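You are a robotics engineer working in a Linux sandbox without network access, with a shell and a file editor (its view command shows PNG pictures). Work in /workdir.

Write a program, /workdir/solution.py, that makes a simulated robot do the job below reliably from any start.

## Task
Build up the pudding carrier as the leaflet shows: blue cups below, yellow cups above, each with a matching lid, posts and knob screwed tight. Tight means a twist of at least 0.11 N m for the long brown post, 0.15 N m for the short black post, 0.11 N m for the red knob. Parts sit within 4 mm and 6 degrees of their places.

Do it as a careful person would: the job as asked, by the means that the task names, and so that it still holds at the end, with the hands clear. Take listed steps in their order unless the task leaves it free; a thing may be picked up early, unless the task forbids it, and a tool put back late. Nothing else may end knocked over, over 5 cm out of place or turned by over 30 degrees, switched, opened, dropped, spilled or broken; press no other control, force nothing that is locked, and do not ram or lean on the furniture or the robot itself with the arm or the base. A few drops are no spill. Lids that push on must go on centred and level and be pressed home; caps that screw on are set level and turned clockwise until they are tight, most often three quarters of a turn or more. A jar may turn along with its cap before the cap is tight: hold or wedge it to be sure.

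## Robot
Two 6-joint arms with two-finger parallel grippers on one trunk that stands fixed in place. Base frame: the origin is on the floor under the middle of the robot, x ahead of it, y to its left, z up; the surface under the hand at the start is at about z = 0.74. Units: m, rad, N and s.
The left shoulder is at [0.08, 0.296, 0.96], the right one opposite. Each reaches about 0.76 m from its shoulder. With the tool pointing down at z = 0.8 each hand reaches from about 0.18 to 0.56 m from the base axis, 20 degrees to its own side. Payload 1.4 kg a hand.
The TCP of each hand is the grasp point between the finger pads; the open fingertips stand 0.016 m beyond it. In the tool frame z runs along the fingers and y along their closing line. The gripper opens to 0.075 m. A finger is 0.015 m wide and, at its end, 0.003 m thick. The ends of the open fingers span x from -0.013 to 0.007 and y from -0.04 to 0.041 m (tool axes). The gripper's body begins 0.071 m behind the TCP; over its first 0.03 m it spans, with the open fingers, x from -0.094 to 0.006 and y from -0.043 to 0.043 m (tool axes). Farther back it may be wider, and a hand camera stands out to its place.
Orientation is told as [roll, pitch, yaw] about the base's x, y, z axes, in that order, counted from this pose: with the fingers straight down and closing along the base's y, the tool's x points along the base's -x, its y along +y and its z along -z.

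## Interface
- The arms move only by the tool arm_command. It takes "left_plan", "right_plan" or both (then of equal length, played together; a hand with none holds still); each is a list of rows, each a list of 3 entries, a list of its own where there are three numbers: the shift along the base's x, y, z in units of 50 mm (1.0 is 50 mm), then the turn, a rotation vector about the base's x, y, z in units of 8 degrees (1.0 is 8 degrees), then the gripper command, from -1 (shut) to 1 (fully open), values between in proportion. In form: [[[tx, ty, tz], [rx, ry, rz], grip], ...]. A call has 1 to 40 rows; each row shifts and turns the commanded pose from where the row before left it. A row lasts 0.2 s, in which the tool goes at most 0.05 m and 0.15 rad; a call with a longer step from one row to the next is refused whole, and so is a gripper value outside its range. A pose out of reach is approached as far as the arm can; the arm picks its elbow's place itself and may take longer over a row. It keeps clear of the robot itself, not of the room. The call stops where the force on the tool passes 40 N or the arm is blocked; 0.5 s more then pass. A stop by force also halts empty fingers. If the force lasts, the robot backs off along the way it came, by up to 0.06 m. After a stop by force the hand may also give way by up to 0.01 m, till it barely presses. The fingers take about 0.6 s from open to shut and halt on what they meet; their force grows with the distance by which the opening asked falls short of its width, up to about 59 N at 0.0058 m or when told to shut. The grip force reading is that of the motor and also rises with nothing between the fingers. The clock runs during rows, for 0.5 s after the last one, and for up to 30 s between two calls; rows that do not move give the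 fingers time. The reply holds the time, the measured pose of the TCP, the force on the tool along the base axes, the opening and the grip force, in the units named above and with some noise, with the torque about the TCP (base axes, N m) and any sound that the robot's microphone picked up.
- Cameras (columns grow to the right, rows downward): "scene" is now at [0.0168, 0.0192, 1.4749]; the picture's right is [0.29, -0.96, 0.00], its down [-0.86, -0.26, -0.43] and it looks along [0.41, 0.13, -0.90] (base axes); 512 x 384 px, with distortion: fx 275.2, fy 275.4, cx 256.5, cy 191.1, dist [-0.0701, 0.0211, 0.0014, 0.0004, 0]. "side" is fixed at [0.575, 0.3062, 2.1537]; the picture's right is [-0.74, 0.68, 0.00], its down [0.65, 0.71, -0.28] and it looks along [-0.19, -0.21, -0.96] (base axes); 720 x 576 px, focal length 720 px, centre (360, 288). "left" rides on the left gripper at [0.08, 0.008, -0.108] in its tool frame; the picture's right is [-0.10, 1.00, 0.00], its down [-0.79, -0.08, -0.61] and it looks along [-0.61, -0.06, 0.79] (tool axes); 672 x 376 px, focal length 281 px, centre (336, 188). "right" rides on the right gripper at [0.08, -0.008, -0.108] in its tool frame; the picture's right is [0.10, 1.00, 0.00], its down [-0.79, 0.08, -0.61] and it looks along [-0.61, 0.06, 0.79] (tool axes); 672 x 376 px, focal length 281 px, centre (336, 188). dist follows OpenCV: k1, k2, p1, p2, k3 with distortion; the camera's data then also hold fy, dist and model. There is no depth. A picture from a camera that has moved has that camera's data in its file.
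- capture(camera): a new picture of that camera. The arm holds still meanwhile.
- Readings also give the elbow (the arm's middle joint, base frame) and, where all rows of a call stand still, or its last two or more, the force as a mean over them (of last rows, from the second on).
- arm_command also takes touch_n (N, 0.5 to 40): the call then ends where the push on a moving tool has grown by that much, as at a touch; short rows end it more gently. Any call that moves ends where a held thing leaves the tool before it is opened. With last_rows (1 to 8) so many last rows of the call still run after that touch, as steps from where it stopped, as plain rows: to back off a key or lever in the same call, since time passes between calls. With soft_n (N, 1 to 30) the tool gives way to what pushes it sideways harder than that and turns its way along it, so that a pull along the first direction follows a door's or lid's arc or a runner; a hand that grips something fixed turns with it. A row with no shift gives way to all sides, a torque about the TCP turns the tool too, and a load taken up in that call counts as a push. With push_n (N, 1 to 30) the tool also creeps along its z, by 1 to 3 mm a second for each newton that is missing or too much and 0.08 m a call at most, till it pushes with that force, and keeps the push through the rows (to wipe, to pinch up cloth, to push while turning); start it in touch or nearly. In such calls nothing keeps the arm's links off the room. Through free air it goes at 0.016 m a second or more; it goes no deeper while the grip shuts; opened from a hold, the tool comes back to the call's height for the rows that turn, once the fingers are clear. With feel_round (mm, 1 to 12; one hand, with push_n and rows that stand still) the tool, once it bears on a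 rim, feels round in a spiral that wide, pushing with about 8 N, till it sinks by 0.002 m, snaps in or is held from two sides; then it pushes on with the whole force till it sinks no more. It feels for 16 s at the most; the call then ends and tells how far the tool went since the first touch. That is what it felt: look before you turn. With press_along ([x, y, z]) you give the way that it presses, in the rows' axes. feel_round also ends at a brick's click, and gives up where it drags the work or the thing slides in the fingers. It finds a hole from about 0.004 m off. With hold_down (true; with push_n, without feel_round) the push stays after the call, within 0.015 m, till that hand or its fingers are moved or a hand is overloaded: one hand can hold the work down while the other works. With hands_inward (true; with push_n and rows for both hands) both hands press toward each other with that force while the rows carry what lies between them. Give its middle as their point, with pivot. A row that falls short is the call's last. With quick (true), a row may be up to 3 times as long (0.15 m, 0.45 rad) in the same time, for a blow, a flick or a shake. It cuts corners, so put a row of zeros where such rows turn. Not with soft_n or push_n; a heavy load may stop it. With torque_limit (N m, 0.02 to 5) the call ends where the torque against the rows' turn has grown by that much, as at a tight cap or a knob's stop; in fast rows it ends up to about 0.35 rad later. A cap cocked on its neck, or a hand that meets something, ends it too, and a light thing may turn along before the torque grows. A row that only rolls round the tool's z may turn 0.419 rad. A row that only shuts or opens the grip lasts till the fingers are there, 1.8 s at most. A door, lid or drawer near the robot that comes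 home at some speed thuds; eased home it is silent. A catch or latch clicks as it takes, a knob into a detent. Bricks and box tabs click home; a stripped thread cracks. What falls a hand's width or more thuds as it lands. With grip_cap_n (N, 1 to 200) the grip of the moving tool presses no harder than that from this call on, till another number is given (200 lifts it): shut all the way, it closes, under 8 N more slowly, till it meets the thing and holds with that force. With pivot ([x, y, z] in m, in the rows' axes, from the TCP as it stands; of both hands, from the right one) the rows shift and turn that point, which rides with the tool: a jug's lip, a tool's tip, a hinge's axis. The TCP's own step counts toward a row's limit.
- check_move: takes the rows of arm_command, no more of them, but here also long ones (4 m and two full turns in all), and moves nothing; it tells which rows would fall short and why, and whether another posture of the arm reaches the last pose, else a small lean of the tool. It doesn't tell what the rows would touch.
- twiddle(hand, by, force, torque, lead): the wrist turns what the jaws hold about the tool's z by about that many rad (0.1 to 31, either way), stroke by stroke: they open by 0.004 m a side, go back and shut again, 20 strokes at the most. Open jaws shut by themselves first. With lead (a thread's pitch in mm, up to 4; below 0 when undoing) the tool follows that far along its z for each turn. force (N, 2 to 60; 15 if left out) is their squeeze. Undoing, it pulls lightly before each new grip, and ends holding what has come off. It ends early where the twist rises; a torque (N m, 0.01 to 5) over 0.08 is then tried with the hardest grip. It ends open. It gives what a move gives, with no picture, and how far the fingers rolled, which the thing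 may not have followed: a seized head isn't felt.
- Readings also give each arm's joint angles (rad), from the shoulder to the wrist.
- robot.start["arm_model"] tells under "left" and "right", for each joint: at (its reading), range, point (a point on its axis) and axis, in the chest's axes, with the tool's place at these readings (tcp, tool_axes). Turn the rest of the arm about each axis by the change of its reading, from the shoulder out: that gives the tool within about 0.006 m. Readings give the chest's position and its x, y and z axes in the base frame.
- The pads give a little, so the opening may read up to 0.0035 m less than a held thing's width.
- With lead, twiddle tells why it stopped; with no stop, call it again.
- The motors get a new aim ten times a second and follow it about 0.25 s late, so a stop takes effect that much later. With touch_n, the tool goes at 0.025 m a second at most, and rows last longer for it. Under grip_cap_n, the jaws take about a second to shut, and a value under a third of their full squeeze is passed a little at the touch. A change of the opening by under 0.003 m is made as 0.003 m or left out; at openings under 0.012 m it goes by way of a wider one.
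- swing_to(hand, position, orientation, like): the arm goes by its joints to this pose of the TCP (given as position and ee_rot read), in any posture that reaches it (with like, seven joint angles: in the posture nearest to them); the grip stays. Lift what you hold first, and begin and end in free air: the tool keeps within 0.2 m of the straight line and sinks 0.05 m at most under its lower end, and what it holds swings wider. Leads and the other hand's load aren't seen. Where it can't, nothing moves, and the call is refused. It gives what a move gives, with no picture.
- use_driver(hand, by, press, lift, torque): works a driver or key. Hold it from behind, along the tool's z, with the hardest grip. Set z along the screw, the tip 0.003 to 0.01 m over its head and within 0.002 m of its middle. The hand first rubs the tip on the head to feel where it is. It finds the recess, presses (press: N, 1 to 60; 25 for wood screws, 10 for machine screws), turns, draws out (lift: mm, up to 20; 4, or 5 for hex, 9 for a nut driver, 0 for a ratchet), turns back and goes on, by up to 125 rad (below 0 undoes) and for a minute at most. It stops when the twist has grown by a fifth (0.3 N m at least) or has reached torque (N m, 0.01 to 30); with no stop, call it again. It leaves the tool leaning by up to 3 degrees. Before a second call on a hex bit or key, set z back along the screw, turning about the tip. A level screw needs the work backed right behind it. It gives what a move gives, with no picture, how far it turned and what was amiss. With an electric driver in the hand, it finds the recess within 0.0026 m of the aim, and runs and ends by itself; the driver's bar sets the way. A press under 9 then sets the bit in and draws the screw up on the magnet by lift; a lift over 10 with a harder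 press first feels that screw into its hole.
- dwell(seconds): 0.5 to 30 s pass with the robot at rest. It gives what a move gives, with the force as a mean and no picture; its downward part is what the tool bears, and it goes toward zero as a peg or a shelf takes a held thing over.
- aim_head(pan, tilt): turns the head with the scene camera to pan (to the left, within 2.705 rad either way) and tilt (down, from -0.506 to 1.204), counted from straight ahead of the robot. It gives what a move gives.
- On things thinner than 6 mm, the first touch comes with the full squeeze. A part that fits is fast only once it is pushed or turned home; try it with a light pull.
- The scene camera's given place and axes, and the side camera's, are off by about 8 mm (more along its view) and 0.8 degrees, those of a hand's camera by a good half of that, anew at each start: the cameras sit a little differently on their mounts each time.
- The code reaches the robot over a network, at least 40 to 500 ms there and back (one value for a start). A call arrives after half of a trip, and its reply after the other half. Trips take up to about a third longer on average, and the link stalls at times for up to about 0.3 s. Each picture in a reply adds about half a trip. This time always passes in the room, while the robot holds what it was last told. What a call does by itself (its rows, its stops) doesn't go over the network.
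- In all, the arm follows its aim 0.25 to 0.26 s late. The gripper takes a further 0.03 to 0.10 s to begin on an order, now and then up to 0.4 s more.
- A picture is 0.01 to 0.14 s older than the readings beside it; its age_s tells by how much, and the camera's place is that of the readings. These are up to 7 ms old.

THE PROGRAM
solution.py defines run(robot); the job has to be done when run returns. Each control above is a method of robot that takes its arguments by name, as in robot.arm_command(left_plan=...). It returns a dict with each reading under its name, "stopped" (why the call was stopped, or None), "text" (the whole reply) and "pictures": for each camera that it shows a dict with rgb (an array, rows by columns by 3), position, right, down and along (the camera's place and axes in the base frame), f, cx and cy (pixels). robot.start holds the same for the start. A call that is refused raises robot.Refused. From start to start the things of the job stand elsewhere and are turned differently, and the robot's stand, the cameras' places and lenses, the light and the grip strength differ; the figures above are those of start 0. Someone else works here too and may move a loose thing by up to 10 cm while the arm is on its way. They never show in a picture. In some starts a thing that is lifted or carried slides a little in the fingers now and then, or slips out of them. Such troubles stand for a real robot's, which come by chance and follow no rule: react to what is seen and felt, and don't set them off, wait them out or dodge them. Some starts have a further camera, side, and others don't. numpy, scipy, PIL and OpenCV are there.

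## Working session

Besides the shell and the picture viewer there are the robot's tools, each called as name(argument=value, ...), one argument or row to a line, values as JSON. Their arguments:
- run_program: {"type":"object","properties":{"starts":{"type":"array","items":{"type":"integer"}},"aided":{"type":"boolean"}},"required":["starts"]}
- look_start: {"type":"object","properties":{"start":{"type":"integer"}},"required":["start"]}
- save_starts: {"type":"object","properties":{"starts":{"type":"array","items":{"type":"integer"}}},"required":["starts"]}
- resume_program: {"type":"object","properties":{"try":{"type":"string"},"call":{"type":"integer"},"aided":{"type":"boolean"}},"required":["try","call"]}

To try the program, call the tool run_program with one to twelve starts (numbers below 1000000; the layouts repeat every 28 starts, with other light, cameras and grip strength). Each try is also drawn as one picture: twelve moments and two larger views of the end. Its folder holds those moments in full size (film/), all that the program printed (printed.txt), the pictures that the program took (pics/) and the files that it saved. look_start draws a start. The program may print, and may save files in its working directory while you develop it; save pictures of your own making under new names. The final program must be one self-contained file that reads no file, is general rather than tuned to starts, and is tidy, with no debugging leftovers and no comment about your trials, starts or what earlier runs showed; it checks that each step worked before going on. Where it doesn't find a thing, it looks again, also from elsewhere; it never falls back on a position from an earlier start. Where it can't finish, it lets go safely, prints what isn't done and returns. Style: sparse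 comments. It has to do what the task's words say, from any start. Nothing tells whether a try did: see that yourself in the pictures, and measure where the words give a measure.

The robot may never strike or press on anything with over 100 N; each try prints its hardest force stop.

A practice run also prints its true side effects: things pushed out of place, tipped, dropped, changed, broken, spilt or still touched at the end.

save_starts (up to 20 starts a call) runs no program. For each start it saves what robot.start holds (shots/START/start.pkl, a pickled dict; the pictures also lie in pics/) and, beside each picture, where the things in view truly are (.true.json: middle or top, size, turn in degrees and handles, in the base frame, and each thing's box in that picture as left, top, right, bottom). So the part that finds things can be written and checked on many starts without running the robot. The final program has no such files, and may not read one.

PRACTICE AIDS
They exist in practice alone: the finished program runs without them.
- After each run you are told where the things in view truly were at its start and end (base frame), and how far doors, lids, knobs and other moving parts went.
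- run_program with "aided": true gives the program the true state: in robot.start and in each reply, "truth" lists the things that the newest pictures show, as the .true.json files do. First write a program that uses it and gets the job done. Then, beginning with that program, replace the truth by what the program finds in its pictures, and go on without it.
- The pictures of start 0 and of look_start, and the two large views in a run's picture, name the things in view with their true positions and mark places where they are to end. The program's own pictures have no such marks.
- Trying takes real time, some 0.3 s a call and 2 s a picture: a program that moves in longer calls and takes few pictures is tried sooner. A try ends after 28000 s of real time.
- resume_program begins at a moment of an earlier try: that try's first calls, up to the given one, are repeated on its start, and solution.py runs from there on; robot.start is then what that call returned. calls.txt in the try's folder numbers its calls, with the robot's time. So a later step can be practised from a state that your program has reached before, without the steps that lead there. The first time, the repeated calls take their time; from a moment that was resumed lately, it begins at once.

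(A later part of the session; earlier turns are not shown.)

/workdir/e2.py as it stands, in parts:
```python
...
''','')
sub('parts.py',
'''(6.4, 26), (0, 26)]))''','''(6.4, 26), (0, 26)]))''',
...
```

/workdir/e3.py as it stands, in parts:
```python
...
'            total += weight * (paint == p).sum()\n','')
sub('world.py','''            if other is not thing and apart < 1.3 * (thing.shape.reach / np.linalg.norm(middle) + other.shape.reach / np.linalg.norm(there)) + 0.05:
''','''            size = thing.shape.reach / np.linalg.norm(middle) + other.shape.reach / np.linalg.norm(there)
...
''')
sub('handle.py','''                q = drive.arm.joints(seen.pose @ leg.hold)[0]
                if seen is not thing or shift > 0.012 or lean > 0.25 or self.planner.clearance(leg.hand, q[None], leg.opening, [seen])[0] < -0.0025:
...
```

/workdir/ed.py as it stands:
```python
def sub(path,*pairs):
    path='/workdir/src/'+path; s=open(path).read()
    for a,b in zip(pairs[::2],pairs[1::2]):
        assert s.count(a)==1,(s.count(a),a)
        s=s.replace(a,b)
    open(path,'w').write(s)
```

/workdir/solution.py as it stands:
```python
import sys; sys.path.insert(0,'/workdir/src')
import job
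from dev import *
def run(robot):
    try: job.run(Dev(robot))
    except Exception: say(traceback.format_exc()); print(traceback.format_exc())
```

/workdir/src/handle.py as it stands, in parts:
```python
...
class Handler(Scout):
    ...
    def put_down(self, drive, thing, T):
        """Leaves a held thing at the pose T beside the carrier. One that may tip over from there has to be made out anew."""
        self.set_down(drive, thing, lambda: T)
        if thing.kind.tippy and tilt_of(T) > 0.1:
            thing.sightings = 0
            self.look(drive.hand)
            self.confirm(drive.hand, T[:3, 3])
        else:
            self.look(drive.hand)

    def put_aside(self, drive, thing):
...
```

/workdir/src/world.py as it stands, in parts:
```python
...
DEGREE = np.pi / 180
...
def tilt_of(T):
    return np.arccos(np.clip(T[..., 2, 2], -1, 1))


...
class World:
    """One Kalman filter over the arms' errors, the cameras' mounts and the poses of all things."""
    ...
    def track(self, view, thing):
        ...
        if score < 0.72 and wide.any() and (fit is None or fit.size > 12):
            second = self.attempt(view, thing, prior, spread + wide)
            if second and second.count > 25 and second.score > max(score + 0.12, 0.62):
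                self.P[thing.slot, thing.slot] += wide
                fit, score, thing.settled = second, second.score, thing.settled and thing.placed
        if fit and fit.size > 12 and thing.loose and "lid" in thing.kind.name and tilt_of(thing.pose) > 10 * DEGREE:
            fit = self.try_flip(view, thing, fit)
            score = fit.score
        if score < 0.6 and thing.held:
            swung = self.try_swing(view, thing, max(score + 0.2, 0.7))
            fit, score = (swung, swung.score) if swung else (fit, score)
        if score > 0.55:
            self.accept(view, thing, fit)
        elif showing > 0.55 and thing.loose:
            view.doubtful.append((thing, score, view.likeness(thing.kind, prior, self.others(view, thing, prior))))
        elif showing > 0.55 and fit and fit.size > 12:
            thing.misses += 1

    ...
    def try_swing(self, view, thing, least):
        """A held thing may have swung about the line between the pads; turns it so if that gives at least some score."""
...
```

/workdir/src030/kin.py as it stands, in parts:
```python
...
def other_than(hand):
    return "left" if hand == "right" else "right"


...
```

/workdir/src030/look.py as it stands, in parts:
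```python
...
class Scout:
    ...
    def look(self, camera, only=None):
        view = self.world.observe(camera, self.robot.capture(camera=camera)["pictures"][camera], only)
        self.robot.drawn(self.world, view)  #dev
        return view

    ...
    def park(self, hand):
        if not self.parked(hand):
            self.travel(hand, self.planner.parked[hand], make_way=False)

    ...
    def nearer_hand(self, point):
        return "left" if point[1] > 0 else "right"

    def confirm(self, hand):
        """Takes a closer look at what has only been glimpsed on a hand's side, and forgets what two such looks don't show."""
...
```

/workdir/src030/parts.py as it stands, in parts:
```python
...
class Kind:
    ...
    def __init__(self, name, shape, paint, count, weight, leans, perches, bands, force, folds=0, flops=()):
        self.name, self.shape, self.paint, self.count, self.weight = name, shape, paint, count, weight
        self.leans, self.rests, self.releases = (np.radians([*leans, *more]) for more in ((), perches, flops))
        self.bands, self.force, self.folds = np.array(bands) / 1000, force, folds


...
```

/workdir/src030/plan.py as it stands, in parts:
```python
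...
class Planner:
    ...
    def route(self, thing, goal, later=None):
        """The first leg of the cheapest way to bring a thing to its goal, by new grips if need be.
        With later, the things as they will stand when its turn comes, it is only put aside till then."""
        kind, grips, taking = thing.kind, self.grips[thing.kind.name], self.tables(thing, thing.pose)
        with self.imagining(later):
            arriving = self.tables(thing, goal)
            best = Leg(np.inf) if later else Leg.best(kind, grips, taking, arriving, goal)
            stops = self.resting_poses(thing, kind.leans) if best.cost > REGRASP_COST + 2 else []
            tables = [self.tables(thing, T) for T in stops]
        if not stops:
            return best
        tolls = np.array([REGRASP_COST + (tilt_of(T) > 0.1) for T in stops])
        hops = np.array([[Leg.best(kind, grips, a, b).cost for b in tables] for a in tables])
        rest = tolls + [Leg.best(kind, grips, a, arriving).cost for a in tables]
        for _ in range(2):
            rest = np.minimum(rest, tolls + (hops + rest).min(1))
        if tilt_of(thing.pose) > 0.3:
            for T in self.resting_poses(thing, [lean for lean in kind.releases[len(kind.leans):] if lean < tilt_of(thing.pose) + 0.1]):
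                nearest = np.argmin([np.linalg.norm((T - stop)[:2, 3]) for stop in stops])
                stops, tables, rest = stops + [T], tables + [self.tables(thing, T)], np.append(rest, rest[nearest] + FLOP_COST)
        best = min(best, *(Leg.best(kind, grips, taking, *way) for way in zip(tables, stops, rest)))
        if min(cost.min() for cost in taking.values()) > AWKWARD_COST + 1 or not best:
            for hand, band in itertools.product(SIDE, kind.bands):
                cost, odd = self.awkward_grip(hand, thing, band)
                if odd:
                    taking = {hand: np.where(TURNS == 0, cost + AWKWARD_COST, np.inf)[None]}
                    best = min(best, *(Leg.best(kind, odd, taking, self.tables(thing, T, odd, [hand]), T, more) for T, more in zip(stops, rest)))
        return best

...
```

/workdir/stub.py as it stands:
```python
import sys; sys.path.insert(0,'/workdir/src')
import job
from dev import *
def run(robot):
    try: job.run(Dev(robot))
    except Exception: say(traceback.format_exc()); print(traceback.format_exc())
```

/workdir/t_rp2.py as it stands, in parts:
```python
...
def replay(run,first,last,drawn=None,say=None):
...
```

```bash
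cd /workdir && cat > e7.py <<'EOF'
from ed import sub
sub('world.py',
'''        if score < 0.6 and thing.held:
            swung = self.try_swing(view, thing, max(score + 0.2, 0.7))
            fit, score = (swung, swung.score) if swung else (fit, score)
''','''        if score < 0.6 and thing.held:
            fit = self.try_swing(view, thing, max(score + 0.2, 0.7)) or fit
            score = fit.score if fit else 0
''')
sub('handle.py',
'''        if thing.kind.tippy and tilt_of(T) > 0.1:
            thing.sightings = 0
            self.look(drive.hand)
            self.confirm(drive.hand, T[:3, 3])
        else:
            self.look(drive.hand)
''','''        if len(thing.kind.flops) and tilt_of(T) > 0.1:
            thing.sightings, hand = 0, self.nearer_hand(thing.middle)
            self.look(drive.hand)
            self.park(other_than(hand))
            self.confirm(hand)
        else:
            self.look(drive.hand)
''')
sub('parts.py',
'''        self.leans, self.rests, self.releases = (np.radians([*leans, *more]) for more in ((), perches, flops))
''','''        self.leans, self.rests, self.flops, self.releases = map(np.radians, (leans, [*leans, *perches], flops, [*leans, *flops]))
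''')
sub('plan.py',
'''[lean for lean in kind.releases[len(kind.leans):] if lean < tilt_of(thing.pose) + 0.1]''','''kind.flops[kind.flops < tilt_of(thing.pose) + 0.1]''')
EOF
python e7.py; cat t_cp.py; grep -n "SETBACK" runs/030_start130/dev.txt runs/030_start14/dev.txt runs/030_start125/dev.txt runs/030_start292/dev.txt runs/030_start42/dev.txt
```

```text
import sys; sys.path.insert(0,'/workdir/src')
from job import *
import pickle
np.set_printoptions(precision=3,suppress=True,linewidth=200)
def cp(run,n):
    job=pickle.load(open('/workdir/runs/%s/cp_%04d.pkl'%(run,n),'rb'))
    P=type(job.planner)(job.world); job.planner.grips,job.planner.skins=P.grips,P.skins
    for t in job.world.things: t.kind=KINDS[t.kind.name]; t.shape=t.kind.shape
    job.world.__dict__.setdefault('wood',{}); job.planner.__dict__.setdefault('failures',[])
    return job
def show(J):
    for t in J.world.things: print(t.kind.name,t.middle,round(np.degrees(tilt_of(t.pose))),t.sightings,'placed' if t.placed else 'held' if t.held else '')
runs/030_start130/dev.txt:144:498|854 SETBACK the left arm stopped: stopped in row 7 (left hand): the held thing left the tool; the commanded pose is now the measured one
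runs/030_start130/dev.txt:187:597|991 SETBACK the short post doesn't sit in its place
runs/030_start14/dev.txt:249:770|1243 SETBACK the knob doesn't go over its stud
runs/030_start14/dev.txt:286:837|1337 SETBACK the left arm has run into something
runs/030_start125/dev.txt:10:60|147 SETBACK the long post has gone from its place
runs/030_start125/dev.txt:24:105|260 SETBACK the long post can't be gripped where it lies
runs/030_start125/dev.txt:35:138|327 SETBACK the long post can't be set down as it is held
runs/030_start292/dev.txt:69:292|610 SETBACK the left arm stopped: stopped in row 1 (left hand): the held thing left the tool; the commanded pose is now the measured one
runs/030_start292/dev.txt:115:396|797 SETBACK the tier doesn't sit in its place
runs/030_start42/dev.txt:216:724|1175 SETBACK the left arm has run into something
```

```bash
cd /workdir && sed -n 165,200p runs/030_start130/dev.txt | cut -c1-230; cat > t.py <<'EOF'
from t_rp2 import *
import world, time
orig=world.World.try_swing
def ts(self,view,thing,least):
    t=time.time(); b=thing.T; f=orig(self,view,thing,least)
    print('   swing',R_.n if R_ else '',thing.kind.name,'own' if view.camera.parent is thing.parent else 'oth','%.2f'%least,None if f is None else ('ADOPT %.2f'%f.score,f.count,round(tilt_of(inv(b)@thing.T)/DEGREE)),'%.1fs'%(time.time()-t))
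    return f
world.World.try_swing=ts
R_=None
def hook(n,W,view):
    if any(t.held and t.seen_at<W.clock for t in W.things): print(n,'unseen')
for a in sys.argv[1:]:
    s,f,l=a.split(':'); print('==',s); replay('030_start'+s,int(f),int(l),hook)
EOF
timeout 560 python t.py 130:570:600 2>&1 | tail -30
```

```text
556|936 take short post right [ 0.354 -0.191  0.766] cost 1.23 tilt 92.72 tool 2.76 [0.481 0.047 0.859]
563|948   closed 20.70 left [-0.118  1.181 -0.766]
565|950   in hand True 0.86 [   53.6    -0.3     8.6    -2.4 -1571.8     6. ] [ 1.1  0.5  0.6  7.3 10.5  1.9]
568|960   own False [   53.6    -0.3     8.7    -2.2 -1572.      5.9] [ 1.1  0.5  0.6  7.3 10.5  1.8]
569|960   in hand False 0.86 [   53.6    -0.3     8.7    -2.2 -1572.      5.9] [ 1.1  0.5  0.6  7.3 10.5  1.8]
571|962   own False [   53.6    -0.3     8.7    -2.2 -1572.      5.9] [ 1.1  0.5  0.6  7.3 10.5  1.8]
572|962   in hand False 0.86 [   53.6    -0.3     8.7    -2.2 -1572.      5.9] [ 1.1  0.5  0.6  7.3 10.5  1.8]
577|968   over [-0.1 -0.1  2. ] [ 1.1  0.7  0.9  6.2 10.7  6.7] turn [-0.3  0.8 60.7]
578|970   slid [2.2 2.6 7.9] turn [ 0.2 -0.7 60.2]
579|970   own False [   53.6    -0.3     8.6    -2.3 -1572.      5.9] [ 1.5  1.1  1.1 21.3 22.6  1.8]
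580|970   in hand False 0.86 [   53.6    -0.3     8.6    -2.3 -1571.9     5.9] [ 1.5  1.1  1.1 21.3 22.6  1.8]
580|970   on stud 7.88 [3.2 1.6 8.4] -0.00 [ 1.5  1.1  1.2 20.9 22.6  7.7]
582|972   own False [   53.6    -0.3     8.6    -2.2 -1571.8     5.9] [ 1.5  1.1  1.1 21.3 22.6  1.8]
583|972   in hand False 0.86 [   53.6    -0.3     8.5    -2.2 -1571.8     5.9] [ 1.5  1.1  1.1 21.3 22.6  1.8]
585|975   over [-0.497  0.542 -1.368] [ 1.5  1.2  1.3 20.9 22.6  7.6] turn [-0.2  0.2 60.2]
586|977   slid [2.4 0.7 6.7] turn [-0.1 -0.9 60. ]
587|977   own False [   53.6    -0.3     8.5    -2.3 -1571.8     5.9] [ 1.8  1.5  1.5 29.2 30.2  1.8]
588|977   in hand False 0.86 [   53.6    -0.3     8.5    -2.3 -1571.8     5.9] [ 1.8  1.5  1.5 29.2 30.2  1.8]
588|977   on stud 6.06 [2.4 1.  6.3] -0.00 [ 1.8  1.5  1.6 28.9 30.2  8.6]
592|982   set short post False 0.86 [3.2 6.  0.8 0. ] [3.1 0.3 6. ]
595|988   again short post False 0.86 [3.1 6.  0.8 0. ]
597|991   again short post False 0.86 [3.2 6.  0.8 0. ]
597|991 SETBACK the short post doesn't sit in its place
603|1006 inspect [('long post', 0, 55, [0.1, -0.5, 0.0, 0.0]), ('blue cup', 0, 75, [2.2, -0.3, 0.1, 0.0]), ('blue cup', 0, 82, [1.4, -0.4, 0.1, 0.0]), ('blue cup', 0, 88, [1.7, -0.2, 0.1, 0.0]), ('blue lid', 1, 67, [0.6, 0.1, 0.1,
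605|1010   again yellow lid True 0.81 [2.6 0.  0.9 0. ]
605|1010 checkpoint 
611|1020 take short post left [0.454 0.079 0.856] cost 9.61 tilt 89.35 tool 45.34 [ 0.343 -0.085  0.768]
620|1046   closed 16.80 left [-1.177  0.544 -0.081]
622|1047   in hand True 0.84 [  21.2    0.4   -6.7  -24.1 -795.6   81.5] [  0.5   0.5   1.5  34.8  35.5 139.7]
624|1054   in hand True 0.85 [  21.1    0.4   -6.5  -25.7 -795.7   80.6] [  0.4   0.4   1.3  33.3  34.7 139.7]
626|1056   in hand True 0.85 [  21.1    0.4   -6.4  -26.1 -797.3   80.5] [  0.4   0.4   1.1  32.3  34.1 139.7]
627|1058   down [-0.803  0.616 -0.751]
631|1062 take short post right [ 0.37  -0.111  0.765] cost 1.89 tilt 91.71 tool 5.40 [0.481 0.048 0.859]
639|1076   closed 21.00 left [0.696 1.222 0.074]
641|1078   in hand True 0.86 [   53.8     0.7     8.1    13.2 -1568.2    17.9] [  1.1   0.5   0.6   7.3  10.5 138.7]
644|1088   own True [   53.8     0.6     8.1    12.4 -1570.1    17.5] [  0.9   0.5   0.5   6.2   7.7 138.7]
== 130
   swing  short post own 0.70 ('ADOPT 0.76', np.float64(89.98583994161504), 75) 0.2s
Setback: the short post has swung in the fingers
  diverged at 572 capture arm_command
```

```bash
cd /workdir && cat m.py; ls runs/030_start41/o | sed -n 20,40p | tr '\n' ' '; ls runs/030_start42/o | awk '$1>"0285" && $1<"0300"' | tr '\n' ' '; ls runs/030_start130/o | awk '$1>"0815" && $1<"0840"' | tr '\n' ' '; grep -c "in hand False" runs/030_*/dev.txt;  grep -c "in hand True" runs/030_*/dev.txt
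```

```text
import sys,cv2,numpy as np
# m.py run cols scale n n n ... -> v/m.png montage of overlays
run,cols,sc=sys.argv[1],int(sys.argv[2]),float(sys.argv[3]); ims=[]
for n in sys.argv[4:]:
    r=run
    if ':' in n: r,n=n.split(':')
    im=cv2.imread('runs/%s/o/%04d.jpg'%(r,int(n))); im=cv2.resize(im,(int(672*sc),int(376*sc)),interpolation=cv2.INTER_AREA if sc<1 else cv2.INTER_CUBIC); cv2.putText(im,n,(4,16),0,.55,(255,255,255),2); ims.append(im)
while len(ims)%cols: ims.append(0*ims[0])
cv2.imwrite('v/m.png',np.vstack([np.hstack(ims[i:i+cols]) for i in range(0,len(ims),cols)]))
0050.jpg 0052.jpg 0057.jpg 0059.jpg 0061.jpg 0067.jpg 0070.jpg 0072.jpg 0076.jpg 0079.jpg 0080.jpg 0082.jpg 0083.jpg 0091.jpg 0092.jpg 0096.jpg 0100.jpg 0102.jpg 0109.jpg 0111.jpg 0118.jpg 0285.jpg 0289.jpg 0292.jpg 0294.jpg 0816.jpg 0821.jpg 0824.jpg 0825.jpg 0827.jpg 0828.jpg 0832.jpg 0833.jpg 0837.jpg runs/030_start125/dev.txt:14
runs/030_start126/dev.txt:6
runs/030_start130/dev.txt:13
runs/030_start14/dev.txt:29
runs/030_start283/dev.txt:9
runs/030_start291/dev.txt:6
runs/030_start292/dev.txt:4
runs/030_start295/dev.txt:9
runs/030_start38/dev.txt:7
runs/030_start41/dev.txt:11
runs/030_start42/dev.txt:11
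runs/030_start70/dev.txt:9
runs/030_start125/dev.txt:56
runs/030_start126/dev.txt:49
runs/030_start130/dev.txt:51
runs/030_start14/dev.txt:46
runs/030_start283/dev.txt:58
runs/030_start291/dev.txt:52
runs/030_start292/dev.txt:56
runs/030_start295/dev.txt:43
runs/030_start38/dev.txt:66
runs/030_start41/dev.txt:50
runs/030_start42/dev.txt:44
runs/030_start70/dev.txt:46
```

```bash
cd /workdir && python m.py 030_start41 2 1 57 61 030_start42:292 030_start42:294 030_start130:824 030_start130:568
```

```text
(no output)
```

View /workdir/v/m.png

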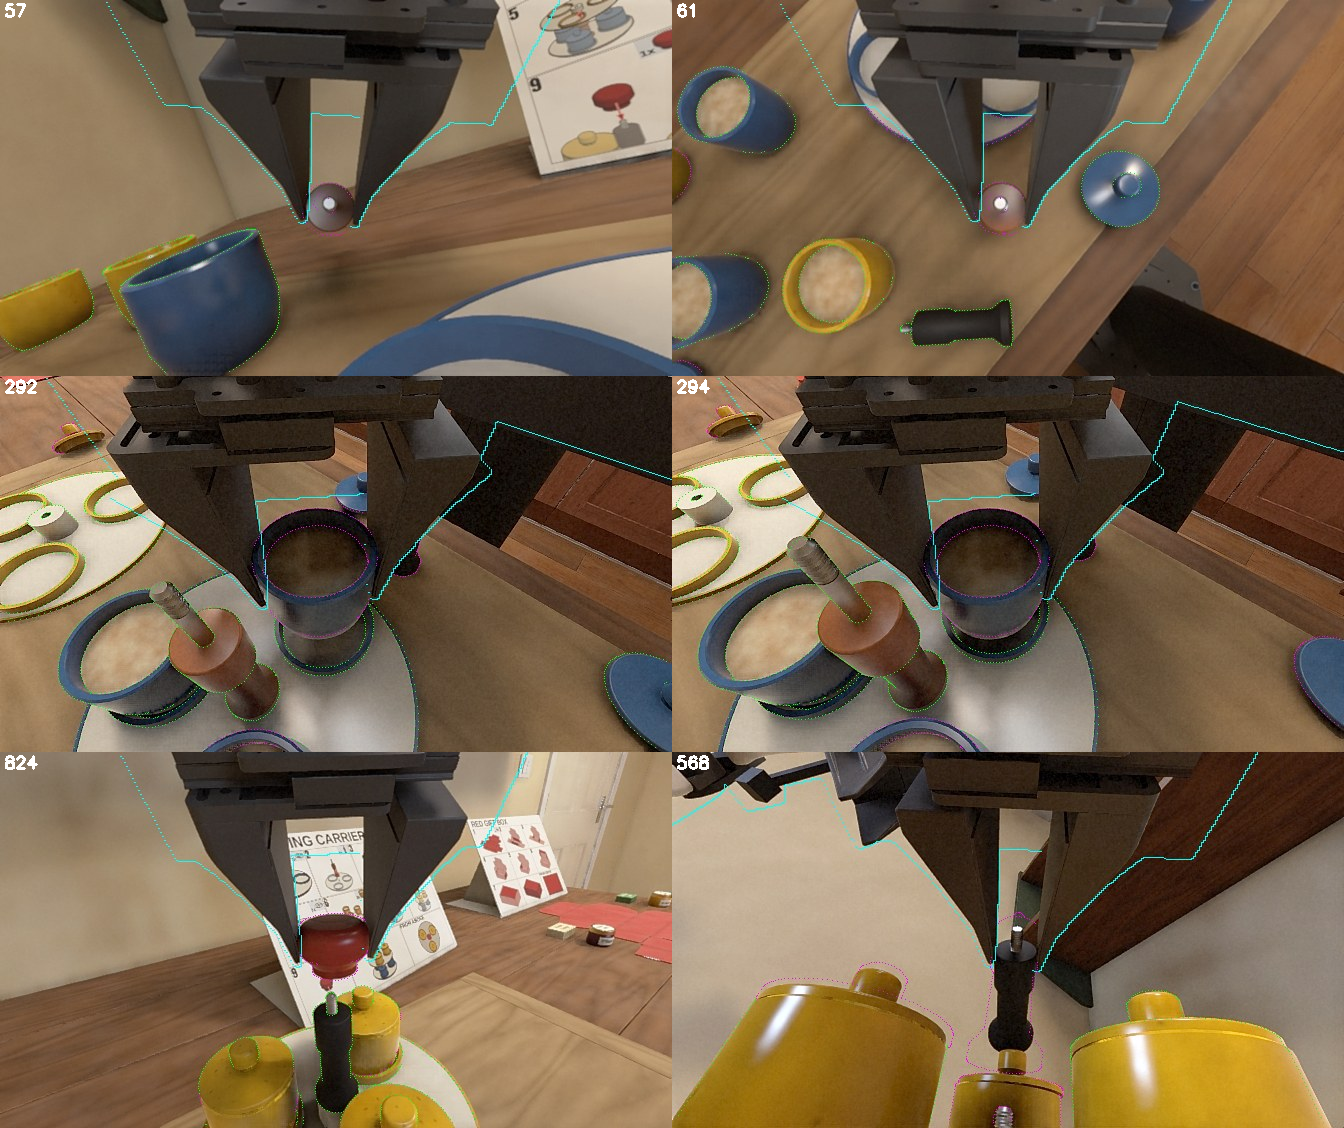

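```bash
cd /workdir && python build.py && python lint.py | grep -v shadows; wc -l solution.py; cp solution.py sol_031.py; rm -rf src031; cp -r src src031; cp stub.py solution.py
```

```text
2641 lines; longest 145
2641 solution.py
```

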